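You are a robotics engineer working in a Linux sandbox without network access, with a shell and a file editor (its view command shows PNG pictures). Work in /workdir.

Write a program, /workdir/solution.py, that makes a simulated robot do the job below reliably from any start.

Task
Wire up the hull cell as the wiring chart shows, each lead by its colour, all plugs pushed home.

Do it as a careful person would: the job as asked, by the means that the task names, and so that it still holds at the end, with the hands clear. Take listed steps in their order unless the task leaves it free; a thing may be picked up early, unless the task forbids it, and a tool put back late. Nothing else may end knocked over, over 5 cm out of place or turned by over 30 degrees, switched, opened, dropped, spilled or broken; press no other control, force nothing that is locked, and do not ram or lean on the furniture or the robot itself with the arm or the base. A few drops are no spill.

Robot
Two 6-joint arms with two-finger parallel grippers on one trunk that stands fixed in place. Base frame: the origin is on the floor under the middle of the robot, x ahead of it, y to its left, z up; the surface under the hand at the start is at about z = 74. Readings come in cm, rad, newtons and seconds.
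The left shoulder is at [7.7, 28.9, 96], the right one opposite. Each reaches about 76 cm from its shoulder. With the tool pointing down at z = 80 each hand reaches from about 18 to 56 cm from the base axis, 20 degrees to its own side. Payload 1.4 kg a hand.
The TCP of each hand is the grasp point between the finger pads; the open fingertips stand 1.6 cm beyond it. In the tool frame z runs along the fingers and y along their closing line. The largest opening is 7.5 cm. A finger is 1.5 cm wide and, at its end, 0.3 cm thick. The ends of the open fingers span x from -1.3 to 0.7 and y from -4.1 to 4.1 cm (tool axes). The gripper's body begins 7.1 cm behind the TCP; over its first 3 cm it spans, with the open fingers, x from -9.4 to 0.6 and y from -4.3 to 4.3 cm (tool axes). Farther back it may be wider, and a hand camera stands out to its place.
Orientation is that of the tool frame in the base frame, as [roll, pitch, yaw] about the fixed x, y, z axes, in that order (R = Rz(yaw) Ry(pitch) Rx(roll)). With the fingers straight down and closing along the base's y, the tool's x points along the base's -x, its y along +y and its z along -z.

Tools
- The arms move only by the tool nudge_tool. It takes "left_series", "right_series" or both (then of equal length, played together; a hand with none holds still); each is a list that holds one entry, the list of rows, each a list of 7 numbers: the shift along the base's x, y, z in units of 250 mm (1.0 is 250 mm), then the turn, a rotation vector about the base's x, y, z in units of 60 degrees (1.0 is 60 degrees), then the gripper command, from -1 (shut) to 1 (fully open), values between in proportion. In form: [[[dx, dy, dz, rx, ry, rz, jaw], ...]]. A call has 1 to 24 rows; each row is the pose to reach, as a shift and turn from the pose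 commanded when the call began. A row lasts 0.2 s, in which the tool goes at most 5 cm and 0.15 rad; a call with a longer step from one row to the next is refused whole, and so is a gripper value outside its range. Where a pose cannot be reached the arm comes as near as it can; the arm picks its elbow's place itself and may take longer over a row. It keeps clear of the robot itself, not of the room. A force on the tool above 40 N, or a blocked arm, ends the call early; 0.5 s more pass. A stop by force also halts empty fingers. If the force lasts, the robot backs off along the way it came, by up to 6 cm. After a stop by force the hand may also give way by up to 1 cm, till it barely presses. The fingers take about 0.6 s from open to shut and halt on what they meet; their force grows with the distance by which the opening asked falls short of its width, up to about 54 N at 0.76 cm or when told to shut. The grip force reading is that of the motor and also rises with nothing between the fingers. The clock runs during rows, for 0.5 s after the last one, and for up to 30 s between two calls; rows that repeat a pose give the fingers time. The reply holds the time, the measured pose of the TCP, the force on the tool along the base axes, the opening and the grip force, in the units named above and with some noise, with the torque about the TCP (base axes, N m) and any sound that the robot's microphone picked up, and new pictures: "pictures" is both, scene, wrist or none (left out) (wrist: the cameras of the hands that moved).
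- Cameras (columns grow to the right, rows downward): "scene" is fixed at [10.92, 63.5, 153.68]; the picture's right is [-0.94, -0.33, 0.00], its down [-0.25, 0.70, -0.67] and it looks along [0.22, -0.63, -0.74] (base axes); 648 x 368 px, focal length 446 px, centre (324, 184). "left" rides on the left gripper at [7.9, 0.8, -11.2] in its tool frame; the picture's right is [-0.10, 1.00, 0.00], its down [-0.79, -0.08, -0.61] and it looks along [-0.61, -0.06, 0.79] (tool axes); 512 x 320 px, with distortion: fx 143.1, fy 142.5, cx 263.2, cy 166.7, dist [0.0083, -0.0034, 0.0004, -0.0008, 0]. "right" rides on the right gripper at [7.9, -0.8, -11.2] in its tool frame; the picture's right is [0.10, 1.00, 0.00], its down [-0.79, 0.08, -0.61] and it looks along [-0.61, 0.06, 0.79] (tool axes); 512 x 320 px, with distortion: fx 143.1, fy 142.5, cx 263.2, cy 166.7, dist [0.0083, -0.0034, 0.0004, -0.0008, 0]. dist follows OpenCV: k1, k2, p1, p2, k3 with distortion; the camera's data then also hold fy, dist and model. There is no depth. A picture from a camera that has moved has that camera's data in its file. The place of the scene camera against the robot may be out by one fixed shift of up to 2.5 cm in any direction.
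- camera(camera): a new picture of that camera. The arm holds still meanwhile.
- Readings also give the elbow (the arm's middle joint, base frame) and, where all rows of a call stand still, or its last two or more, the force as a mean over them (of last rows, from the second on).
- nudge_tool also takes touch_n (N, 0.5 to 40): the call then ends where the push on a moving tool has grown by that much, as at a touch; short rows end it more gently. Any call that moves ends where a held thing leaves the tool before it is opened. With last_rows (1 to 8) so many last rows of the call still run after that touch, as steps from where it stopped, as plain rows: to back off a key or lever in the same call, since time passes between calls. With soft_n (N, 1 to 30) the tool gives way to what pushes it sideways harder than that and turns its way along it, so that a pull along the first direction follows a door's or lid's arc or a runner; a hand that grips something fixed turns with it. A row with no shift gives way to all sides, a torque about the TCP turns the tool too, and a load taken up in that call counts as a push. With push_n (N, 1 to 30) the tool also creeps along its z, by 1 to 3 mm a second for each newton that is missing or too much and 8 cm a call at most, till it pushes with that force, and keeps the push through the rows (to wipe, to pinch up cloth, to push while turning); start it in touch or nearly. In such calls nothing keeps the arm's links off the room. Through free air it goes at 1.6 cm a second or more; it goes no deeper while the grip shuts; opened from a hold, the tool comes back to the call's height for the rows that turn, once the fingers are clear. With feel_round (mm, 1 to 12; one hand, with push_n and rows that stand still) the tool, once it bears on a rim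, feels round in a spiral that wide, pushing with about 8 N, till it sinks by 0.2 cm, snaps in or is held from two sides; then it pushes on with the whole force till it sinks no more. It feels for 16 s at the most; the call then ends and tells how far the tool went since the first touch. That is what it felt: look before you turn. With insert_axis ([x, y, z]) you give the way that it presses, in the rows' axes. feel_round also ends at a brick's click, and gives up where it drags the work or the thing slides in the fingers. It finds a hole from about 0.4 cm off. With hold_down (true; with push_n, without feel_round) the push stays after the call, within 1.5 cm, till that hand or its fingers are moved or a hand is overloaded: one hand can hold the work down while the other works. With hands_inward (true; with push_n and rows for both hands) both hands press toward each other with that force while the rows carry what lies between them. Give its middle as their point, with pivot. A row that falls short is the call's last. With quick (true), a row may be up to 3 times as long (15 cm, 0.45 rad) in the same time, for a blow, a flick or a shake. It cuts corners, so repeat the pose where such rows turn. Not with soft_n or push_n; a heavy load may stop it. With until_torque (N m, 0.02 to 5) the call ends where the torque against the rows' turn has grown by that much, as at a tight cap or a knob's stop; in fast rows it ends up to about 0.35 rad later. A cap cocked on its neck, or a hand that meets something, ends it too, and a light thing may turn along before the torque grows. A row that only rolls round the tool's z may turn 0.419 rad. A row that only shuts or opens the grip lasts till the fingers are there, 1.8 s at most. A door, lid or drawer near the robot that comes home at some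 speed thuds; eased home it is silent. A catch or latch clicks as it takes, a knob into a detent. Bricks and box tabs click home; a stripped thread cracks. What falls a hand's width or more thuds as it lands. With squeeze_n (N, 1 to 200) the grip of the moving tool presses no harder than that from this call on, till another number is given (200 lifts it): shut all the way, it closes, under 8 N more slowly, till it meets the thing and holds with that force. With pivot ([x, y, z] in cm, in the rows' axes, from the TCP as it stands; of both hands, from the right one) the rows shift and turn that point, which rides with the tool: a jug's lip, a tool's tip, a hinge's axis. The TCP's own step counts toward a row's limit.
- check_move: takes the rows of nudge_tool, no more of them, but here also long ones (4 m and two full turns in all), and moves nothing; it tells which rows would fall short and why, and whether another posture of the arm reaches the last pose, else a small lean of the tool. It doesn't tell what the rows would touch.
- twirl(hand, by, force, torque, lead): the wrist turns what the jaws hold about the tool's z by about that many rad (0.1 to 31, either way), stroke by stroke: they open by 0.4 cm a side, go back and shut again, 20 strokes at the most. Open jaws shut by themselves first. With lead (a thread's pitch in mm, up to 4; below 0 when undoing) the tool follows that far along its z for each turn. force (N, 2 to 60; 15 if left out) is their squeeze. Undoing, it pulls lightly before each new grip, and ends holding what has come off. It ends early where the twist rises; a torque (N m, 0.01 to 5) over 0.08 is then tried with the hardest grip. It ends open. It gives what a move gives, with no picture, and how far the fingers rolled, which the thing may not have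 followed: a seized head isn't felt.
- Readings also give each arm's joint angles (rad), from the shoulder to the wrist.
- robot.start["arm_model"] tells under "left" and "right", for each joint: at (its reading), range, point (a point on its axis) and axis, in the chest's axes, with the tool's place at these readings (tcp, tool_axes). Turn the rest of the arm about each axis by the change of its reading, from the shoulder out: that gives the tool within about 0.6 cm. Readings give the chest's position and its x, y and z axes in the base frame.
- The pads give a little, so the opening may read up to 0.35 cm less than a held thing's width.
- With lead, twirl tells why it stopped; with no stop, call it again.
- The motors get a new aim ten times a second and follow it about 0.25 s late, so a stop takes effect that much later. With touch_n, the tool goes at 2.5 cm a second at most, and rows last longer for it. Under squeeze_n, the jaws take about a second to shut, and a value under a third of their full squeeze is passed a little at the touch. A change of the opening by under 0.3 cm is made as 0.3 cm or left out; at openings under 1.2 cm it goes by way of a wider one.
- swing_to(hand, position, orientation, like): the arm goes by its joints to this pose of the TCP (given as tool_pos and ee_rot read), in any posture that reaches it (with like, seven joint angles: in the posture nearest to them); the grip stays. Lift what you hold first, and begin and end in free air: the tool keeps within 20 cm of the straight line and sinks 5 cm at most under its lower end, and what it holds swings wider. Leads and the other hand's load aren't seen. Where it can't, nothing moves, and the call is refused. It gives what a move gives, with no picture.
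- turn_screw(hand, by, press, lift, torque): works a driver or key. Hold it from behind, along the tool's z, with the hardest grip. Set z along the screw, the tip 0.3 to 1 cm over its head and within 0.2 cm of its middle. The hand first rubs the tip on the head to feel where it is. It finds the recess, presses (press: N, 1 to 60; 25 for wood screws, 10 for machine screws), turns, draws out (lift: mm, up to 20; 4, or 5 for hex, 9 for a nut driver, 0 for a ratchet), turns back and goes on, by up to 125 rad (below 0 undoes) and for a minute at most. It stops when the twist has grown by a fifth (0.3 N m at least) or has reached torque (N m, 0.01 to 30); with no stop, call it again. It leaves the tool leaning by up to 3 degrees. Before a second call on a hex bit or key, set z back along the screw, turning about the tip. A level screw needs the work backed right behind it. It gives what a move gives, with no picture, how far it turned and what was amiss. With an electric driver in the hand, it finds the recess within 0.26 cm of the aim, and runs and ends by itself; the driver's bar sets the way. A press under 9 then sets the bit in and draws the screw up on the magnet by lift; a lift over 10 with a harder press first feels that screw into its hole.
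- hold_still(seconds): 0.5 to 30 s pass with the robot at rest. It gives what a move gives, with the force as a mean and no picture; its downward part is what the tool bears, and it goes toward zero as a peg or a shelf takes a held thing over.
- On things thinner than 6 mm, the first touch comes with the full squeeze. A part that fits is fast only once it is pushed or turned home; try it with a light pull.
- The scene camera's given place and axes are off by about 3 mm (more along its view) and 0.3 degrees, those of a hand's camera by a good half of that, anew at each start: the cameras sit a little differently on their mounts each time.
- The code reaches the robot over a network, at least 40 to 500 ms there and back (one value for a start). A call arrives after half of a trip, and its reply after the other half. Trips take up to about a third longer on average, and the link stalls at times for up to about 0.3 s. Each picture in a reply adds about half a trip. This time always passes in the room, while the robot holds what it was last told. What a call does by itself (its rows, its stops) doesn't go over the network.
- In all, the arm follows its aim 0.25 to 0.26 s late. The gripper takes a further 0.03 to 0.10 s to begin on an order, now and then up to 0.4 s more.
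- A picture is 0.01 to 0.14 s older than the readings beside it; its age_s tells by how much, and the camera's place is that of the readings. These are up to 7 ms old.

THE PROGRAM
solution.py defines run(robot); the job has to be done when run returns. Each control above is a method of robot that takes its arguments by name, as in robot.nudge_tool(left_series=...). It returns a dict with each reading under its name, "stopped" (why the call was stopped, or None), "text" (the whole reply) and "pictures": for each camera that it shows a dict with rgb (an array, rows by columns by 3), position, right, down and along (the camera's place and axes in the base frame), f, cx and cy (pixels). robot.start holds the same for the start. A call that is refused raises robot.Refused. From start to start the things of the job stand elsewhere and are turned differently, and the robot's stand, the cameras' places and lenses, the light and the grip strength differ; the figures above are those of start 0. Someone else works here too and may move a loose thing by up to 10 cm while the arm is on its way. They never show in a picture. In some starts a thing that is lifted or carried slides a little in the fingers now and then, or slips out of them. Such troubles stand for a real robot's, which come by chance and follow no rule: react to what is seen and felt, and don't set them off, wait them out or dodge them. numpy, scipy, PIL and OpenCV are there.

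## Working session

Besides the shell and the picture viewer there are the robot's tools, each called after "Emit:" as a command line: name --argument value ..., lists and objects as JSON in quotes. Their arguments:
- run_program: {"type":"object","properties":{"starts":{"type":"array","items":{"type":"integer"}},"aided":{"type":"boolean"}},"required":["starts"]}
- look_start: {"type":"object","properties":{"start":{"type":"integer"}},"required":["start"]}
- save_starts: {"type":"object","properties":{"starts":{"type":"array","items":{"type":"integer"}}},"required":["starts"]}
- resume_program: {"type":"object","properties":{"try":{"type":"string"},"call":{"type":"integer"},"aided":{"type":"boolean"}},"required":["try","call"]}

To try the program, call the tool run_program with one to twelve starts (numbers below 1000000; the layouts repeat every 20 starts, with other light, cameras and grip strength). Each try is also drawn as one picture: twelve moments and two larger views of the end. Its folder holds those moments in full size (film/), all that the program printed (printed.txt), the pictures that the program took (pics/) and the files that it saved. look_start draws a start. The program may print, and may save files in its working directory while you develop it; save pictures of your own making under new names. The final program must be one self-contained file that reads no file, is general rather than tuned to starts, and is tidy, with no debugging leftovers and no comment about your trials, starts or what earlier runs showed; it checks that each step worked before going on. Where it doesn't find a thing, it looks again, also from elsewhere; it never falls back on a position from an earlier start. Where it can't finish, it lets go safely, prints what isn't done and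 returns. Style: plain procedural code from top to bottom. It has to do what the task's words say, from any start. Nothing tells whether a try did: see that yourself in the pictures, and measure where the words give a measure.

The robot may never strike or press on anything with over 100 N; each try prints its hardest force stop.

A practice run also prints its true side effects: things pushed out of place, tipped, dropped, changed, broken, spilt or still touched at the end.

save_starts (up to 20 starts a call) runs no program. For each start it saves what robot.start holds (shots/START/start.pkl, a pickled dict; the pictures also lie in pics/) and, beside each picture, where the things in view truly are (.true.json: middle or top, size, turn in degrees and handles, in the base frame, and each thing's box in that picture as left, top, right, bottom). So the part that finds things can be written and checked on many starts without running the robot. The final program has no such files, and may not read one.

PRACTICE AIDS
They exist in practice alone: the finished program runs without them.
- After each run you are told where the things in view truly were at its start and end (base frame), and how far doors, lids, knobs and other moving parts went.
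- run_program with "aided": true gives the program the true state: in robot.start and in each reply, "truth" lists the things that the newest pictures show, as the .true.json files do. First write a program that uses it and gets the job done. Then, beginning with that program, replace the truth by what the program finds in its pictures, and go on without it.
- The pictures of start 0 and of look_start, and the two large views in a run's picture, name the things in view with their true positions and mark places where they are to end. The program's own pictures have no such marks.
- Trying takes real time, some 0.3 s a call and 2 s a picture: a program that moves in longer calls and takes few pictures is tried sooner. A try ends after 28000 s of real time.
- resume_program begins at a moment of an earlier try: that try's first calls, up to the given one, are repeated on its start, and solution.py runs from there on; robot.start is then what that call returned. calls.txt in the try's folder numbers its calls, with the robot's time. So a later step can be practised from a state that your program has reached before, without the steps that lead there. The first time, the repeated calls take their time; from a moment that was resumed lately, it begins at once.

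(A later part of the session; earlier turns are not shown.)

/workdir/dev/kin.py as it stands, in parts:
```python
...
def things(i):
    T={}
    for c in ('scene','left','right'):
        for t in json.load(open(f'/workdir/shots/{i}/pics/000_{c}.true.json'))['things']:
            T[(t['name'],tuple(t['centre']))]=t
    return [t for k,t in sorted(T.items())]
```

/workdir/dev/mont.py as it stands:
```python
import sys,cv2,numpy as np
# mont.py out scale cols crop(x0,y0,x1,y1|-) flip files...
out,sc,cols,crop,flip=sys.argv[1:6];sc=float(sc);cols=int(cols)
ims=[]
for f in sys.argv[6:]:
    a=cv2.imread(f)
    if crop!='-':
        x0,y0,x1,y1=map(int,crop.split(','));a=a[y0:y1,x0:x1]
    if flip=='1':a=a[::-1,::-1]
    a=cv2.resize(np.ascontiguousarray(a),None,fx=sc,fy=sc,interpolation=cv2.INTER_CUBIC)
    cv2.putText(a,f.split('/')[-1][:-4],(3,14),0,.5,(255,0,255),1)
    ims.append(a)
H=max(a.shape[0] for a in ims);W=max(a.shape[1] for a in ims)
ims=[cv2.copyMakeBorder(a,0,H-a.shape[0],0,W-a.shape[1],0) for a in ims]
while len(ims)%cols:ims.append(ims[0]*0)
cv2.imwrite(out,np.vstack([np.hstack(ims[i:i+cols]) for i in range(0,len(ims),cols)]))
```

Emit:
run_program --starts '[0,1,4,7]' --aided true

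```text
start 0: the program ran to its end; ended at 87 s after 42 calls; force stops 0; side effects: none; picture: runs/004_start0/film.png
truly, at the start (base frame, cm): red lead middle [19.5, -0.8, 74.3]; red plug middle [18.5, 26.9, 74.7], turned 66.0 degrees; red plug middle [20.2, -28.5, 74.7], turned 100.0 degrees; yellow lead middle [23.6, 3.4, 74.3]; yellow plug middle [23.0, 23.1, 74.7], turned 125.0 degrees; yellow plug middle [24.3, -16.3, 74.7], turned 102.0 degrees; black lead middle [43.1, 14.0, 74.3]; black plug middle [46.4, 37.5, 74.7], turned 7.0 degrees; black plug middle [39.7, -9.4, 74.7], turned 56.0 degrees; blue lead middle [35.3, 2.8, 74.3]; blue plug middle [34.0, 26.4, 74.7], turned 97.0 degrees; blue plug middle [36.8, -20.9, 74.7], turned 95.0 degrees; ammeter middle [49.6, -18.4, 80.4], turned -106.0 degrees; rectifier middle [54.1, 21.0, 79.1], turned -87.0 degrees; hull cell middle [53.6, 1.4, 81.1], turned -91.0 degrees; green specimen middle [33.5, 46.0, 75.2], turned 58.0 degrees
truly, at the end (base frame, cm): red lead middle [19.5, -0.8, 74.3]; red plug middle [18.5, 26.9, 74.7], turned 66.0 degrees; red plug middle [20.2, -28.5, 74.7], turned 100.0 degrees; yellow lead middle [23.6, 3.4, 74.3]; yellow plug middle [23.0, 23.1, 74.7], turned 125.0 degrees; yellow plug middle [24.3, -16.3, 74.7], turned 102.0 degrees; black lead middle [43.1, 14.0, 74.3]; black plug middle [46.4, 37.5, 74.7], turned 7.0 degrees; black plug middle [39.7, -9.4, 74.7], turned 56.0 degrees; blue lead middle [35.3, 2.8, 74.3]; blue plug middle [34.0, 26.4, 74.7], turned 97.0 degrees; blue plug middle [36.8, -20.9, 74.7], turned 95.0 degrees; green specimen middle [33.5, 46.0, 75.2], turned 58.0 degrees; black specimen middle [33.5, 52.0, 75.2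], turned -90.0 degrees; green specimen middle [40.5, 46.0, 75.2], turned -53.0 degrees; red specimen middle [40.5, 52.0, 75.2], turned 95.0 degrees
[-0.05, 0.01, -0.06] gap 7.5 0.1 None
 t 39.8 left [28.77, 31.47, 90.12] [3.136, 0.51, 2.812] F [3.7, -0.2, 1.2] M [0.03, 0.09, 0.08] gap 7.5 0.0 None
 t 41.6 left [30.47, 33.37, 88.05] [-3.135, 0.791, 2.447] F [-0.5, -1.7, 1.6] M [-0.01, 0.13, 0.06] gap 7.5 0.0 None
 t 48.3 right [30.39, -13.6, 93.34] [3.131, 0.785, -3.138] F [-0.2, -2.2, 1.9] M [-0.04, 0.06, 0.07] gap 7.5 0.1 None
 t 50.3 right [30.64, 1.32, 89.9] [3.135, 0.782, 3.138] F [-0.6, -4.3, 0.0] M [0.08, 0.05, 0.09] gap 7.5 0.0 None
 t 52.1 right [30.69, 13.28, 91.99] [3.138, 0.782, 3.135] F [-1.0, -7.2, -1.8] M [0.05, 0.04, 0.05] gap 7.5 0.1 None
 t 53.6 right [34.56, 13.85, 84.61] [3.136, 0.81, -2.979] F [-0.5, 0.4, 2.0] M [-0.07, -0.03, -0.09] gap 7.5 0.1 None
 t 55.4 right [34.41, 1.07, 82.83] [-3.093, 0.766, -3.098] F [1.2, 4.4, -1.7] M [-0.1, -0.03, 0.0] gap 7.5 0.0 None
 t 57.2 right [34.82, -12.37, 84.22] [3.128, 0.782, 3.122] F [1.3, 3.5, -0.3] M [-0.05, 0.0, -0.08] gap 7.5 0.1 None
 t 58.8 right [34.54, -12.79, 84.25] [3.119, 0.787, 2.789] F [-0.6, -3.9, -0.4] M [0.09, 0.0, 0.08] gap 7.5 0.1 None
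 t 61.2 right [34.62, -12.47, 85.73] [-3.126, 0.784, -2.616] F [2.6, 2.7, -0.5] M [0.0, 0.05, -0.06] gap 7.5 0.0 None
 t 62.8 right [32.67, -6.75, 92.0] [3.126, 0.536, -2.618] F [-2.0, -4.3, -2.2] M [0.1, -0.01, 0.07] gap 7.5 0.1 None
 t 64.8 right [28.61, -6.54, 96.11] [-3.14, 0.342, 3.138] F [-1.1, -3.8, -2.1] M [0.08, 0.02, 0.08] gap 7.5 0.1 None
 t 66.5 right [28.54, -6.73, 96.11] [3.14, 0.344, 2.622] F [-2.2, -4.0, -2.1] M [0.03, 0.01, 0.05] gap 7.5 0.1 None
 t 69.5 right [28.59, -6.34, 95.86] [-3.124, 0.344, -2.443] F [2.2, 4.5, 1.6] M [-0.08, 0.03, -0.08] gap 7.5 0.0 None
 t 71.5 right [28.49, 8.99, 96.25] [3.128, 0.614, -2.443] F [-1.2, -2.4, -0.8] M [-0.07, 0.06, 0.08] gap 7.5 0.1 None
 t 73.1 right [27.02, 11.88, 88.57] [-3.138, 0.803, -2.113] F [1.8, 0.5, 2.3] M [-0.03, 0.02, -0.08] gap 7.5 0.0 None
 t 75.1 right [26.14, 15.28, 83.62] [-3.133, 0.78, -1.555] F [-4.1, -4.6, 0.2] M [0.02, -0.05, -0.08] gap 7.5 0.0 None
 t 77.2 right [26.73, -3.45, 83.75] [3.129, 0.773, -1.914] F [-0.5, 0.9, -0.2] M [-0.02, 0.01, -0.06] gap 7.5 0.1 None
 t 80.4 right [28.37, -8.7, 97.09] [3.136, 0.009, -3.131] F [-4.6, -3.5, -2.4] M [0.08, -0.01, 0.01] gap 7.5 0.1 None
 t 82.8 right [28.84, -28.73, 89.87] [-3.135, 0.518, -2.81] F [1.5, 1.5, 0.8] M [-0.04, 0.06, -0.07] gap 7.5 0.1 None
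 t 84.6 right [30.61, -30.63, 88.14] [-3.138, 0.787, -2.444] F [0.2, 1.5, 2.6] M [-0.01, 0.14, -0.06] gap 7.5 0.0 None

start 1: the program ran to its end; ended at 92 s after 42 calls; force stops 0; side effects: none; picture: runs/004_start1/film.png
truly, at the start (base frame, cm): red lead middle [36.9, 5.2, 74.4]; red plug middle [39.9, 32.6, 74.7], turned 93.0 degrees; red plug middle [31.5, -21.9, 74.7], turned 44.0 degrees; yellow lead middle [35.9, -3.8, 74.3]; yellow plug middle [33.2, 15.7, 74.7], turned 152.0 degrees; yellow plug middle [36.3, -23.4, 74.7], turned 79.0 degrees; black lead middle [38.9, -0.6, 74.4]; black plug middle [34.7, 22.5, 74.7], turned 102.0 degrees; black plug middle [40.5, -24.3, 74.7], turned 93.0 degrees; blue lead middle [45.7, 1.5, 74.3]; blue plug middle [46.0, 25.2, 74.7], turned 94.0 degrees; blue plug middle [45.6, -22.2, 74.7], turned 92.0 degrees; ammeter middle [59.3, -23.9, 80.4], turned -111.0 degrees; rectifier middle [61.2, 17.7, 79.1], turned -84.0 degrees; green specimen middle [43.5, 41.0, 75.2], turned 58.0 degrees; hull cell middle [61.0, -3.6, 81.1], turned -88.0 degrees
truly, at the end (base frame, cm): red lead middle [36.9, 5.2, 74.4]; red plug middle [39.9, 32.6, 74.7], turned 93.0 degrees; red plug middle [31.5, -21.9, 74.7], turned 44.0 degrees; yellow lead middle [35.9, -3.8, 74.3]; yellow plug middle [33.2, 15.7, 74.7], turned 152.0 degrees; yellow plug middle [36.3, -23.4, 74.7], turned 79.0 degrees; black lead middle [38.9, -0.6, 74.4]; black plug middle [34.7, 22.5, 74.7], turned 102.0 degrees; black plug middle [40.5, -24.3, 74.7], turned 93.0 degrees; blue lead middle [45.7, 1.5, 74.3]; blue plug middle [46.0, 25.2, 74.7], turned 94.0 degrees; blue plug middle [45.6, -22.2, 74.7], turned 92.0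 degrees; thread guard middle [35.0, 56.5, 75.0], turned 180.0 degrees; black specimen middle [43.5, 47.0, 75.2], turned -90.0 degrees; green specimen middle [43.5, 41.0, 75.2], turned 58.0 degrees; ammeter middle [59.3, -23.9, 80.4], turned -111.0 degrees
, -0.03] gap 7.49 0.1 None
 t 41.3 left [38.61, 26.45, 89.5] [3.131, 0.504, 2.806] F [4.5, -1.0, 1.0] M [0.04, 0.09, 0.08] gap 7.49 0.0 None
 t 43.2 left [40.38, 28.56, 88.74] [3.13, 0.799, 2.435] F [0.2, -0.1, 1.5] M [0.02, 0.06, 0.03] gap 7.49 0.0 None
 t 50.4 right [40.36, -18.78, 93.46] [3.141, 0.789, -3.131] F [0.6, -0.8, 2.1] M [0.0, 0.09, 0.08] gap 7.49 0.1 None
 t 52.5 right [40.21, -3.73, 89.5] [3.131, 0.78, 3.136] F [-2.5, -4.9, -1.2] M [0.07, -0.03, 0.1] gap 7.49 0.1 None
 t 54.4 right [40.25, 8.35, 92.29] [3.138, 0.784, 3.135] F [-3.2, -7.9, -1.7] M [0.01, 0.02, 0.07] gap 7.49 0.0 None
 t 56.1 right [44.37, 8.78, 84.91] [3.141, 0.801, -2.974] F [-1.7, -0.2, 1.6] M [0.01, -0.03, -0.05] gap 7.49 0.1 None
 t 58.1 right [44.27, -3.72, 82.37] [-3.114, 0.763, -3.122] F [3.7, 4.7, -1.1] M [-0.03, 0.04, -0.04] gap 7.49 0.0 None
 t 60.0 right [44.15, -17.67, 84.05] [3.136, 0.784, 3.138] F [4.0, 2.5, -1.8] M [-0.05, 0.04, -0.05] gap 7.49 0.1 None
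 t 61.7 right [44.38, -17.74, 84.52] [3.131, 0.801, 2.791] F [-3.7, -2.5, 0.2] M [0.03, -0.05, 0.05] gap 7.49 0.1 None
 t 64.2 right [43.9, -17.41, 85.17] [3.134, 0.761, -2.629] F [-1.5, 1.0, -2.7] M [0.01, 0.0, -0.08] gap 7.49 0.1 None
 t 65.9 right [42.65, -11.84, 92.69] [-3.133, 0.55, -2.607] F [-5.3, -2.9, -2.0] M [0.02, -0.04, 0.12] gap 7.49 0.0 None
 t 68.0 right [38.51, -11.52, 96.1] [3.14, 0.342, 3.138] F [-3.2, -3.9, -2.1] M [0.05, 0.0, 0.01] gap 7.49 0.0 None
 t 70.1 right [38.24, -11.56, 96.05] [3.14, 0.344, 2.623] F [-3.0, -3.0, -1.9] M [0.06, -0.05, 0.04] gap 7.49 0.1 None
 t 73.2 right [38.3, -11.37, 95.74] [-3.131, 0.344, -2.452] F [2.7, 1.2, 1.2] M [0.01, 0.0, -0.03] gap 7.49 0.1 None
 t 75.3 right [37.99, 3.89, 96.04] [3.133, 0.614, -2.436] F [-3.9, -5.0, -2.1] M [0.0, 0.05, 0.06] gap 7.49 0.0 None
 t 77.0 right [36.82, 6.88, 89.02] [-3.133, 0.81, -2.105] F [0.1, -1.0, 2.2] M [-0.07, 0.04, -0.01] gap 7.49 0.0 None
 t 79.2 right [35.7, 10.37, 83.41] [-3.14, 0.77, -1.561] F [-5.1, -3.3, 0.6] M [0.0, -0.03, -0.02] gap 7.49 0.1 None
 t 81.5 right [36.58, -8.5, 83.56] [3.131, 0.775, -1.934] F [4.2, 2.6, -0.9] M [-0.04, 0.04, -0.03] gap 7.49 0.0 None
 t 84.8 right [38.25, -13.69, 97.22] [3.133, 0.014, -3.126] F [-6.2, -2.1, -2.7] M [0.04, -0.01, 0.02] gap 7.49 0.2 None
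 t 87.3 right [38.58, -33.92, 90.1] [-3.138, 0.504, -2.808] F [4.1, 0.1, 0.4] M [-0.02, 0.02, -0.1] gap 7.49 0.1 None
 t 89.2 right [40.31, -35.36, 88.19] [-3.128, 0.8, -2.426] F [-0.7, 0.5, 1.7] M [0.02, 0.02, -0.03] gap 7.49 0.0 None

start 4: the program ran to its end; ended at 88 s after 42 calls; force stops 0; side effects: none; picture: runs/004_start4/film.png
truly, at the start (base frame, cm): red lead middle [29.8, 2.4, 74.3]; red plug middle [31.4, 30.1, 74.7], turned 61.0 degrees; red plug middle [28.1, -25.2, 74.7], turned 94.0 degrees; yellow lead middle [38.3, -7.0, 74.3]; yellow plug middle [40.3, 12.6, 74.7], turned 117.0 degrees; yellow plug middle [36.5, -26.6, 74.7], turned 94.0 degrees; black lead middle [42.0, 7.0, 74.3]; black plug middle [42.2, 30.7, 74.7], turned 71.0 degrees; black plug middle [41.7, -16.7, 74.7], turned 83.0 degrees; blue lead middle [45.2, -4.1, 74.3]; blue plug middle [48.7, 19.4, 74.7], turned 86.0 degrees; blue plug middle [41.9, -27.5, 74.7], turned 84.0 degrees; hull cell middle [59.0, 0.7, 81.1], turned -88.0 degrees; ammeter middle [62.0, -17.0, 80.4], turned -81.0 degrees; rectifier middle [62.8, 22.4, 79.1], turned -81.0 degrees; green specimen middle [43.5, 46.0, 75.2], turned 58.0 degrees
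truly, at the end (base frame, cm): red lead middle [29.8, 2.4, 74.3]; red plug middle [31.4, 30.1, 74.7], turned 61.0 degrees; red plug middle [28.1, -25.2, 74.7], turned 94.0 degrees; yellow lead middle [38.3, -7.0, 74.3]; yellow plug middle [40.3, 12.6, 74.7], turned 117.0 degrees; yellow plug middle [36.5, -26.6, 74.7], turned 94.0 degrees; black lead middle [42.0, 7.0, 74.3]; black plug middle [42.2, 30.7, 74.7], turned 71.0 degrees; black plug middle [41.7, -16.7, 74.7], turned 83.0 degrees; blue lead middle [45.2, -4.1, 74.3]; blue plug middle [48.7, 19.4, 74.7], turned 86.0 degrees; blue plug middle [41.9, -27.5, 74.7], turned 84.0 degrees; green specimen middle [43.5, 46.0, 75.2], turned 58.0 degrees; black specimen middle [43.5, 52.0, 75.2], turned -90.0 degrees; green specimen middle [50.5, 46.0, 75.2], turned -53.0 degrees; red specimen middle [50.5, 52.0, 75.2], turned 95.0 degrees
06] gap 7.49 0.0 None
 t 39.6 left [38.33, 30.9, 89.8] [3.135, 0.508, 2.81] F [3.6, 0.2, 0.7] M [0.01, 0.08, 0.07] gap 7.49 0.1 None
 t 41.4 left [40.2, 32.59, 88.5] [3.124, 0.803, 2.427] F [-0.2, -0.5, 1.4] M [0.04, 0.09, 0.05] gap 7.49 0.0 None
 t 48.3 right [39.89, -14.59, 92.72] [-3.14, 0.784, -3.137] F [0.6, -1.5, 0.9] M [0.0, 0.07, 0.04] gap 7.49 0.1 None
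 t 50.3 right [40.02, 0.56, 90.41] [3.129, 0.796, -3.141] F [-3.2, -5.8, -0.5] M [0.06, -0.03, 0.03] gap 7.49 0.0 None
 t 52.1 right [40.32, 12.71, 92.27] [3.137, 0.784, 3.133] F [-4.5, -8.7, -2.7] M [0.06, 0.03, 0.08] gap 7.49 0.1 None
 t 53.7 right [43.8, 13.17, 84.47] [-3.138, 0.796, -2.974] F [-1.7, -1.1, 1.1] M [-0.02, 0.01, -0.09] gap 7.49 0.0 None
 t 55.5 right [44.06, 0.66, 82.47] [-3.109, 0.77, -3.112] F [2.0, 2.8, -1.5] M [-0.05, -0.01, 0.01] gap 7.49 0.1 None
 t 57.5 right [44.02, -13.44, 84.19] [3.136, 0.777, 3.13] F [3.4, 2.6, -1.2] M [-0.07, 0.03, -0.07] gap 7.49 0.0 None
 t 59.2 right [44.07, -13.46, 84.47] [3.114, 0.798, 2.784] F [-3.8, -3.2, 0.5] M [0.0, 0.02, 0.03] gap 7.49 0.1 None
 t 61.6 right [43.84, -13.21, 85.34] [-3.133, 0.773, -2.619] F [0.1, 0.2, -0.7] M [-0.05, 0.06, -0.02] gap 7.49 0.1 None
 t 63.1 right [42.1, -7.69, 92.58] [3.14, 0.537, -2.613] F [-4.8, -3.3, -1.5] M [0.05, -0.01, 0.08] gap 7.49 0.0 None
 t 65.1 right [38.17, -7.07, 96.14] [-3.141, 0.351, -3.138] F [-2.0, -3.1, -3.2] M [0.06, -0.02, 0.05] gap 7.49 0.2 None
 t 67.3 right [37.87, -7.23, 96.02] [3.136, 0.346, 2.613] F [-4.2, -3.9, -2.0] M [0.07, 0.0, 0.08] gap 7.49 0.1 None
 t 70.3 right [38.04, -7.21, 95.49] [-3.126, 0.337, -2.447] F [4.0, 3.9, 2.0] M [-0.1, 0.03, -0.06] gap 7.49 0.1 None
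 t 72.2 right [37.69, 8.22, 96.45] [3.129, 0.612, -2.44] F [-3.4, -5.7, -1.6] M [-0.03, 0.05, 0.11] gap 7.49 0.1 None
 t 73.9 right [36.73, 11.18, 88.63] [-3.133, 0.815, -2.107] F [0.7, 0.4, 2.3] M [-0.01, 0.03, -0.06] gap 7.49 0.2 None
 t 75.8 right [35.37, 14.63, 83.53] [-3.135, 0.768, -1.56] F [-4.7, -4.5, 0.5] M [-0.02, -0.04, -0.04] gap 7.49 0.0 None
 t 78.0 right [36.12, -4.22, 83.55] [3.129, 0.77, -1.918] F [3.3, 2.6, -0.6] M [-0.05, 0.01, -0.03] gap 7.49 0.1 None
 t 81.2 right [37.88, -9.27, 97.37] [3.136, 0.021, -3.131] F [-6.6, -2.8, -3.3] M [0.0, -0.02, 0.05] gap 7.49 0.2 None
 t 83.6 right [38.17, -29.38, 89.81] [-3.136, 0.508, -2.81] F [3.8, 0.6, 1.1] M [-0.03, 0.02, -0.08] gap 7.49 0.0 None
 t 85.4 right [40.1, -31.26, 88.23] [3.14, 0.789, -2.442] F [0.2, 0.5, 2.1] M [-0.05, 0.11, -0.08] gap 7.49 0.1 None

start 7: the program ran to its end; ended at 101 s after 42 calls; force stops 0; side effects: none; picture: runs/004_start7/film.png
truly, at the start (base frame, cm): red lead middle [32.6, 7.1, 74.3]; red plug middle [36.4, 34.5, 74.7], turned 69.0 degrees; red plug middle [28.9, -20.4, 74.7], turned 88.0 degrees; yellow lead middle [35.4, -5.0, 74.3]; yellow plug middle [37.6, 14.5, 74.7], turned 102.0 degrees; yellow plug middle [35.0, -24.6, 74.7], turned 93.0 degrees; black lead middle [46.2, -3.1, 74.4]; black plug middle [51.2, 20.1, 74.7], turned -96.0 degrees; black plug middle [42.0, -26.4, 74.7], turned 72.0 degrees; blue lead middle [49.9, 6.8, 74.3]; blue plug middle [50.5, 30.5, 74.7], turned 82.0 degrees; blue plug middle [49.1, -16.9, 74.7], turned 99.0 degrees; ammeter middle [59.7, -17.7, 80.4], turned -95.0 degrees; rectifier middle [62.0, 21.0, 79.1], turned -87.0 degrees; hull cell middle [61.3, -0.5, 81.1], turned -88.0 degrees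; green specimen middle [43.5, 46.0, 75.2], turned 58.0 degrees
truly, at the end (base frame, cm): red lead middle [32.6, 7.1, 74.3]; red plug middle [36.4, 34.5, 74.7], turned 69.0 degrees; red plug middle [28.9, -20.4, 74.7], turned 88.0 degrees; yellow lead middle [35.4, -5.0, 74.3]; yellow plug middle [37.6, 14.5, 74.7], turned 102.0 degrees; yellow plug middle [35.0, -24.6, 74.7], turned 93.0 degrees; black lead middle [46.2, -3.1, 74.4]; black plug middle [51.2, 20.1, 74.7], turned -96.0 degrees; black plug middle [42.0, -26.4, 74.7], turned 72.0 degrees; blue lead middle [49.9, 6.8, 74.3]; blue plug middle [50.5, 30.5, 74.7], turned 82.0 degrees; blue plug middle [49.1, -16.9, 74.7], turned 99.0 degrees; thread guard middle [35.0, 61.5, 75.0], turned 180.0 degrees; green specimen middle [43.5, 46.0, 75.2], turned 58.0 degrees; black specimen middle [43.5, 52.0, 75.2], turned -90.0 degrees; green specimen middle [50.5, 46.0, 75.2], turned -53.0 degrees
-2.6] M [-0.06, -0.01, -0.02] gap 7.5 0.1 None
 t 45.4 left [38.83, 29.68, 89.58] [3.131, 0.499, 2.805] F [3.8, -0.5, 1.4] M [0.01, 0.08, 0.07] gap 7.5 0.0 None
 t 47.5 left [40.89, 31.41, 88.61] [3.134, 0.798, 2.438] F [1.7, 0.1, 2.5] M [0.03, 0.15, 0.14] gap 7.5 0.0 None
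 t 55.1 right [40.52, -15.36, 93.3] [3.127, 0.789, -3.14] F [0.0, -1.0, 2.4] M [0.01, 0.05, 0.06] gap 7.5 0.1 None
 t 57.4 right [40.69, -0.74, 89.6] [3.14, 0.78, 3.138] F [-3.0, -5.9, -1.0] M [0.05, 0.01, 0.12] gap 7.5 0.1 None
 t 59.4 right [40.68, 11.71, 92.61] [3.14, 0.779, -3.14] F [-4.5, -8.3, -2.1] M [0.05, 0.01, 0.11] gap 7.5 0.1 None
 t 61.4 right [44.96, 11.66, 84.46] [3.134, 0.806, -2.988] F [0.4, 1.6, 2.0] M [-0.04, -0.01, -0.07] gap 7.5 0.1 None
 t 63.5 right [44.51, -0.68, 82.57] [-3.101, 0.764, -3.103] F [3.9, 4.6, -1.5] M [-0.13, 0.0, 0.01] gap 7.5 0.1 None
 t 65.7 right [44.84, -14.58, 84.29] [3.131, 0.778, 3.126] F [3.3, 2.0, -1.7] M [-0.06, 0.03, -0.06] gap 7.5 0.1 None
 t 67.6 right [44.57, -14.53, 84.43] [3.124, 0.801, 2.793] F [-3.1, -3.4, -0.3] M [0.06, 0.0, 0.11] gap 7.5 0.1 None
 t 70.3 right [44.6, -14.39, 85.27] [-3.131, 0.775, -2.623] F [1.1, 2.0, -1.7] M [0.02, -0.06, -0.08] gap 7.5 0.0 None
 t 72.2 right [42.7, -8.7, 92.78] [3.127, 0.541, -2.609] F [-4.4, -3.3, -0.9] M [0.05, -0.03, 0.07] gap 7.5 0.1 None
 t 74.5 right [38.8, -8.41, 95.87] [-3.136, 0.34, 3.14] F [-2.8, -3.7, -2.2] M [0.03, 0.0, 0.03] gap 7.5 0.1 None
 t 76.8 right [38.69, -8.46, 95.95] [-3.14, 0.34, 2.62] F [-3.7, -3.4, -2.2] M [0.06, -0.02, 0.03] gap 7.5 0.0 None
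 t 80.2 right [38.89, -8.36, 95.62] [-3.138, 0.349, -2.457] F [3.4, 3.2, 0.4] M [-0.06, -0.02, -0.13] gap 7.5 0.1 None
 t 82.5 right [38.44, 7.05, 96.38] [3.141, 0.614, -2.424] F [-4.4, -5.5, -1.6] M [-0.01, 0.03, 0.09] gap 7.5 0.1 None
 t 84.4 right [37.36, 9.89, 88.75] [-3.136, 0.803, -2.124] F [1.6, 2.3, 2.0] M [-0.03, 0.01, -0.1] gap 7.5 0.0 None
 t 86.7 right [36.08, 13.51, 83.63] [-3.131, 0.779, -1.55] F [-4.4, -3.5, 0.7] M [0.04, -0.07, -0.09] gap 7.5 0.1 None
 t 89.2 right [36.88, -5.61, 83.32] [3.123, 0.772, -1.926] F [3.3, 2.8, -0.8] M [-0.09, 0.04, 0.02] gap 7.5 0.1 None
 t 92.9 right [38.39, -10.21, 97.41] [3.13, 0.013, -3.126] F [-6.3, -2.8, -3.3] M [0.1, -0.01, 0.06] gap 7.5 0.1 None
 t 95.5 right [39.26, -30.69, 89.83] [-3.133, 0.508, -2.816] F [4.8, -0.2, -0.1] M [0.0, 0.03, -0.05] gap 7.5 0.0 None
 t 97.7 right [40.66, -32.6, 88.29] [-3.138, 0.792, -2.437] F [-0.3, 1.3, 1.6] M [-0.02, 0.06, -0.05] gap 7.5 0.0 None
```

```bash
cd /workdir; P=runs/004_start4/pics; python3 dev/mont.py tmp/a.png 0.8 4 - 1 $(ls $P/*_left.png | head -20)
```

```text
(no output)
```

View /workdir/tmp/a.png

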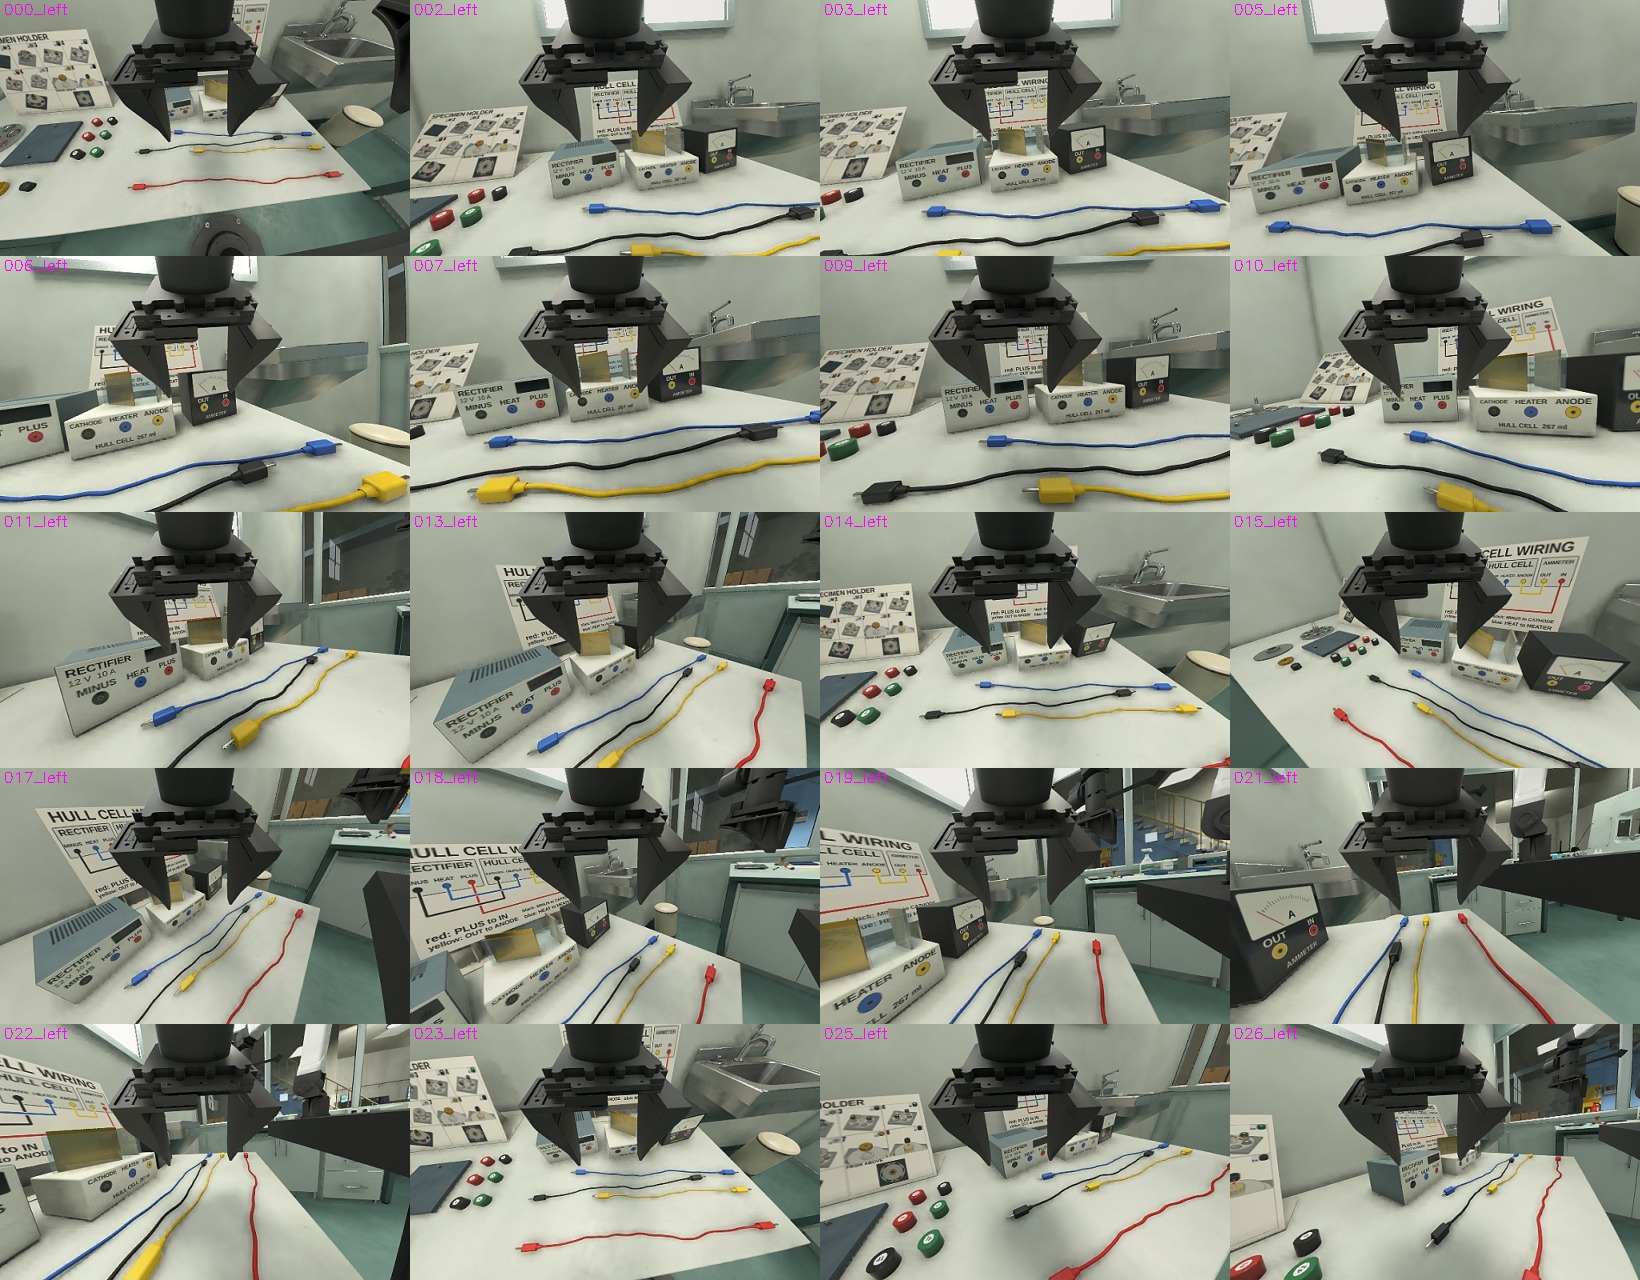

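```bash
cd /workdir; cat > dev/vis.py <<'EOF'
import numpy as np, cv2, pickle
from scipy.spatial.transform import Rotation as Rot
from scipy import ndimage as ndi
from scipy.optimize import least_squares
np.set_printoptions(precision=2,suppress=True,linewidth=200)
def rv(v): return Rot.from_rotvec(v).as_matrix()
def camR(p):
    R=np.array([p['right'],p['down'],p['along']]).T
    u,s,v=np.linalg.svd(R);return u@v
def projc(p,X):
    x=X[...,:2]/np.maximum(X[...,2:],1e-3)
    if 'dist' in p:
        k1,k2,p1,p2,k3=p['dist'];r2=np.minimum((x**2).sum(-1,keepdims=True),8);a,b=x[...,:1],x[...,1:]
        x=x*(1+k1*r2+k2*r2**2)+np.concatenate([2*p1*a*b+p2*(r2+2*a*a),p1*(r2+2*b*b)+2*p2*a*b],-1)
    return x*[p['f'],p.get('fy',p['f'])]+[p['cx'],p['cy']]
def proj(p,X,R=None,t=None):
    R=camR(p) if R is None else R;t=p['position'] if t is None else t
    return projc(p,(np.array(X)-t)@R)
def wb(rgb):
    a=rgb.astype(np.float32);g=a.mean(2);m=(g>np.percentile(g,55))&(g<np.percentile(g,95))
    w=np.median(a[m],axis=0);return a/w
def maps(rgb):
    a=wb(rgb);r,g,b=a[...,0],a[...,1],a[...,2];s=a.max(2)+.08
    return {'red':(r-np.maximum(g,b))/s,'yellow':(np.minimum(r,g)-b)/s,'blue':(b-np.maximum(r,g)*.5-r*.5)/s,'black':1-a.max(2)}
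def load(run):
    L=pickle.load(open(f'/workdir/runs/{run}/log.pkl','rb'));return L
def toolpose(r,h): return np.array(r[h+'_tool_pos']),Rot.from_euler('xyz',r[h+'_ee_rot']).as_matrix()
EOF
cat > dev/t1.py <<'EOF'
from vis import *
L=load('004_start4')
rs=[r for t,r in L if r.get('pictures') and 'left' in r['pictures']]
out=[]
for r in (rs[2],rs[5],rs[10]):
    p=r['pictures']['left'];m=maps(p['rgb'])
    out.append(np.hstack([np.clip(m[c][::-1,::-1]*300,0,255) for c in ('red','yellow','blue')]))
cv2.imwrite('../tmp/a.png',np.vstack(out).astype(np.uint8))
for h in ('left','right'):
  for t,r in L[::9]:
    if r.get('pictures') and h in r['pictures']:
        p=r['pictures'][h];tp,TR=toolpose(r,h)
        print(h,TR.T@(p['position']-tp),np.round(Rot.from_matrix(TR.T@camR(p)).as_rotvec(degrees=True),2))
EOF
cd dev; python3 t1.py
```

```text
left [  7.9    0.76 -11.25] [-28.39 -31.34  91.68]
left [  7.89   0.73 -11.26] [-28.47 -31.37  91.73]
left [  7.92   0.78 -11.26] [-28.37 -31.3   91.76]
right [  7.89  -0.77 -11.22] [-30.56 -27.66  81.1 ]
right [  7.92  -0.77 -11.24] [-30.51 -27.58  81.1 ]
right [  7.93  -0.76 -11.22] [-30.54 -27.67  81.12]
```

View /workdir/tmp/a.png

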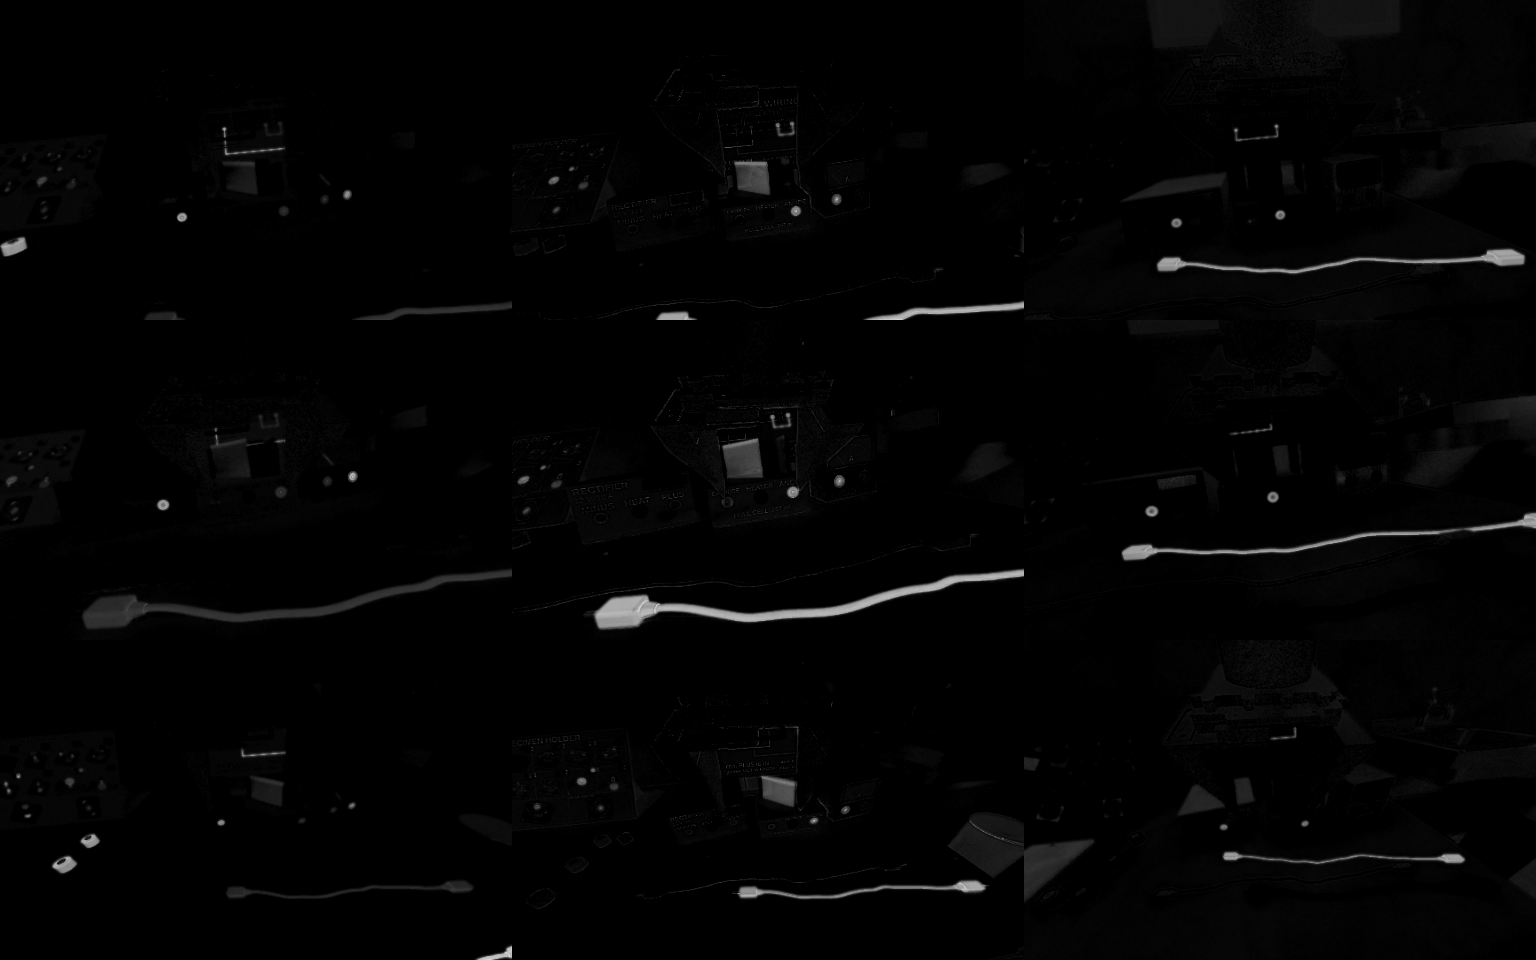

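```bash
cd /workdir; cat > dev/ba.py <<'EOF'
from vis import *
from kin import things
import itertools,sys
DEV={'rectifier':(8,[('black',5.5),('blue',0),('red',-5.5)]),'hull cell':(6,[('black',5.5),('blue',0),('yellow',-5.5)]),'ammeter':(5.5,[('yellow',3),('red',-3)])}
def landmarks(start):
    T=things(start%20);L=[]
    for t in T:
        if t['name'] in DEV:
            d,ss=DEV[t['name']];a=np.radians(t['yaw']+90);n=np.array([np.cos(a),np.sin(a),0]);u=np.array([-n[1],n[0],0])
            for c,o in ss:
                X=np.array(t['centre'])-n*d+u*o;X[2]=78.5;L.append((c,'s',X,t['name']))
    for t in T:
        if 'plug' in t['name']:
            c=t['name'].split()[0];ld=[l for l in T if l['name']==c+' lead'][0]
            e=min(np.array(ld['corners']),key=lambda e:np.linalg.norm(e-t['centre']));d=np.array(t['centre'])-e;d[2]=0;d/=np.linalg.norm(d)
            L.append((c,'p',np.array(t['centre'])-.25*d,d))
    return L
def blobs(p):
    m=maps(p['rgb']);B=[]
    for c in ('red','yellow','blue'):
        M=m[c]>.36;lab,n=ndi.label(M);D=ndi.distance_transform_edt(M)
        for i,s in enumerate(ndi.find_objects(lab)):
            k=lab[s]==i+1;F=ndi.binary_fill_holes(k)
            if F.sum()<8:continue
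            ys,xs=np.nonzero(F);ev=np.linalg.eigvalsh(np.cov(xs,ys)+np.eye(2)/12)
            if abs(F.sum()/(4*np.pi*np.sqrt(ev.prod()))-1)<.045 and ev[1]/ev[0]<6 and s[0].start>0 and s[1].start>0 and s[0].stop<320 and s[1].stop<512:
                s2=(slice(max(0,s[0].start-2),s[0].stop+2),slice(max(0,s[1].start-2),s[1].stop+2));F2=ndi.binary_fill_holes(lab[s2]==i+1)
                top=np.median(m[c][s2][F2]);w=np.clip((m[c][s2]/top-.15)/.7,0,1)*ndi.binary_dilation(F2,iterations=2);w[ndi.binary_erosion(F2)]=1
                cy,cx=ndi.center_of_mass(w);B.append((c,'s',np.array([cx+s2[1].start,cy+s2[0].start]),np.sqrt(ev[1])*2))
            else:
                d=D[s]*k
                for _ in range(2):
                    r=d.max()
                    if r<2:break
                    y,x=np.unravel_index(d.argmax(),d.shape);l2,_=ndi.label(d>r*.72);core=l2==l2[y,x]
                    if core.sum()<14*r*r:
                        cy,cx=ndi.center_of_mass(core*d);B.append((c,'p',np.array([cx+s[1].start,cy+s[0].start]),r))
                    d=d*~ndi.binary_dilation(core,iterations=int(3*r)+1)
    return B
def assoc(p,L,B):
    R0=camR(p);t0=p['position'];best=(0,None)
    X=np.array([l[2] for l in L]);Xc=(X-t0)@R0;U=projc(p,Xc)
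    pairs=[(i,j) for i,l in enumerate(L) for j,b in enumerate(B) if l[:2]==b[:2] and Xc[i,2]>4 and np.linalg.norm(U[i]-b[2])<60
           and .55<b[3]/(p['f']/Xc[i,2]*(1 if l[1]=='s' else .9))<1.7]
    if len(pairs)<4:return None
    I=np.array([i for i,j in pairs]);O=np.array([B[j][2] for i,j in pairs])
    f=lambda x:proj(p,X[I],rv(x[:3])@R0,t0+x[3:])-O
    x=np.zeros(6)
    for sc in (20,8,3,1.5):
        x=least_squares(lambda x:np.r_[(f(x)/np.sqrt(1+(f(x)**2).sum(1,keepdims=True)/sc**2)).ravel(),x[:3]/.1*sc/3,x[3:]/2*sc/3],x).x
    e=np.linalg.norm(f(x),axis=1);ok=e<4
    return x,I[ok],O[ok]
if __name__=='__main__':
  out={}
  for st in (0,1,4,7):
    L=landmarks(st);V=[]
    for t,r in load(f'004_start{st}'):
        for h in ('left','right'):
            if r.get('pictures') and h in r['pictures']:
                p=r['pictures'][h];a=assoc(p,L,blobs(p))
                if a and len(a[1])>=5:V.append((h,r,p,*a))
    out[st]=(L,V);print(st,len(V),[len(v[4]) for v in V])
  pickle.dump(out,open('../tmp/assoc.pkl','wb'))
EOF
cat > dev/ba2.py <<'EOF'
from ba import *
from scipy.sparse import lil_matrix
out=pickle.load(open('../tmp/assoc.pkl','rb'));res={}
for st,(L,V) in out.items():
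    X0=np.array([l[2] for l in L]);sg=np.array([[1,1,1.] if l[1]=='s' else [.06,.1,.03] for l in L]);n=len(L)
    def f(x):
        X=X0+x[:3*n].reshape(n,3);r=[(x[:3*n].reshape(n,3)/sg).ravel()]
        for k,(h,rr,p,x0,I,O) in enumerate(V):
            y=x[3*n+6*k:3*n+6*k+6];w=np.array([1/.25 if L[i][1]=='s' else 1/.9 for i in I])[:,None]
            r.append(((proj(p,X[I],rv(y[:3])@camR(p),p['position']+y[3:])-O)*w).ravel())
        return np.concatenate(r)
    x=np.r_[np.zeros(3*n),np.concatenate([v[3] for v in V])]
    s=least_squares(f,x,loss='soft_l1',max_nfev=25);x=s.x;X=X0+x[:3*n].reshape(n,3)
    print('start',st,'rms',np.sqrt(np.mean(s.fun**2)))
    for l,xx in zip(L,X):
        if l[1]=='s' and l[0]!='black':
            t=[t for t in things(st) if t['name']==l[3]][0];a=np.radians(t['yaw']+90);print('   ',l[3],l[0],rv([0,0,-a])@(xx-[*t['centre'][:2],74]))
    res[st]=[]
    for k,(h,rr,p,x0,I,O) in enumerate(V):
        y=x[3*n+6*k:3*n+6*k+6];tp,TR=toolpose(rr,h);Rt=rv(y[:3]);tt=p['position']+y[3:]+Rt@(tp-p['position'])
        res[st].append((h,rr,tt,Rt@TR,len(I)))
        if st in(0,4) and len(I)>6:print(h[0],len(I),tp,'dp',tt-tp,'dR',np.degrees(y[:3]),'tool',np.degrees(TR.T@y[:3]))
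pickle.dump(res,open('../tmp/poses.pkl','wb'))
EOF
cd dev; python3 ba.py; time python3 ba2.py
```

```text
0 21 [6, 6, 7, 8, 6, 5, 5, 5, 6, 5, 6, 7, 6, 6, 5, 5, 5, 5, 5, 6, 5]
1 23 [6, 6, 5, 6, 6, 6, 6, 5, 5, 5, 6, 5, 6, 6, 7, 7, 7, 5, 6, 5, 5, 6, 6]
4 25 [6, 6, 5, 5, 6, 6, 6, 6, 6, 7, 5, 5, 5, 6, 5, 5, 5, 6, 6, 5, 5, 5, 5, 5, 5]
7 24 [6, 6, 6, 8, 8, 5, 5, 5, 6, 5, 5, 5, 6, 5, 5, 7, 5, 5, 5, 5, 5, 5, 6, 5]
start 0 rms 0.31689572335185046
    ammeter yellow [-5.56  2.99  4.39]
    ammeter red [-5.56 -3.05  4.41]
    hull cell blue [-5.99  0.19  4.38]
    hull cell yellow [-5.95 -5.36  4.39]
    rectifier blue [-8.29  0.06  4.42]
    rectifier red [-8.15 -5.34  4.39]
l 7 [ 34.58 -11.07  84.39] dp [ 0.08  0.06 -0.04] dR [-1.23 -1.43  2.36] tool [-1.02 -1.6  -2.35]
l 8 [34.55  1.78 82.84] dp [0.17 0.19 0.13] dR [-1.1  -1.47  2.27] tool [-0.83 -1.42 -2.41]
r 7 [34.41  1.07 82.83] dp [-0.56 -0.06 -0.41] dR [-4.41 -0.43  3.11] tool [ 1.03 -0.49 -5.29]
start 1 rms 0.36580625343755896
    ammeter yellow [-5.59  2.85  4.26]
    ammeter red [-5.49 -3.15  4.24]
    hull cell blue [-6.09  0.02  4.27]
    hull cell yellow [-6.05 -5.49  4.27]
    rectifier blue [-8.27 -0.03  4.37]
    rectifier red [-8.23 -5.48  4.35]
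start 4 rms 0.3104057223164804
    ammeter yellow [-5.69  3.14  4.33]
    ammeter red [-5.76 -2.82  4.37]
    hull cell blue [-6.13  0.13  4.25]
    hull cell yellow [-6.28 -5.36  4.35]
    rectifier blue [-8.   -0.04  4.11]
    rectifier red [-8.06 -5.48  4.15]
l 7 [42.02  8.82 92.57] dp [0.35 0.24 0.18] dR [ 1.13 -2.05  0.13] tool [-1.8  -1.17  0.94]
start 7 rms 0.5276611742679836
    ammeter yellow [-5.48  2.96  4.32]
    ammeter red [-5.48 -3.13  4.3 ]
    hull cell blue [-6.03  0.06  4.3 ]
    hull cell yellow [-6.01 -5.47  4.3 ]
    rectifier blue [-7.87  0.2   4.21]
    rectifier red [-8.09 -5.43  4.29]
real	0m15.931s
user	0m23.559s
sys	0m0.124s
```

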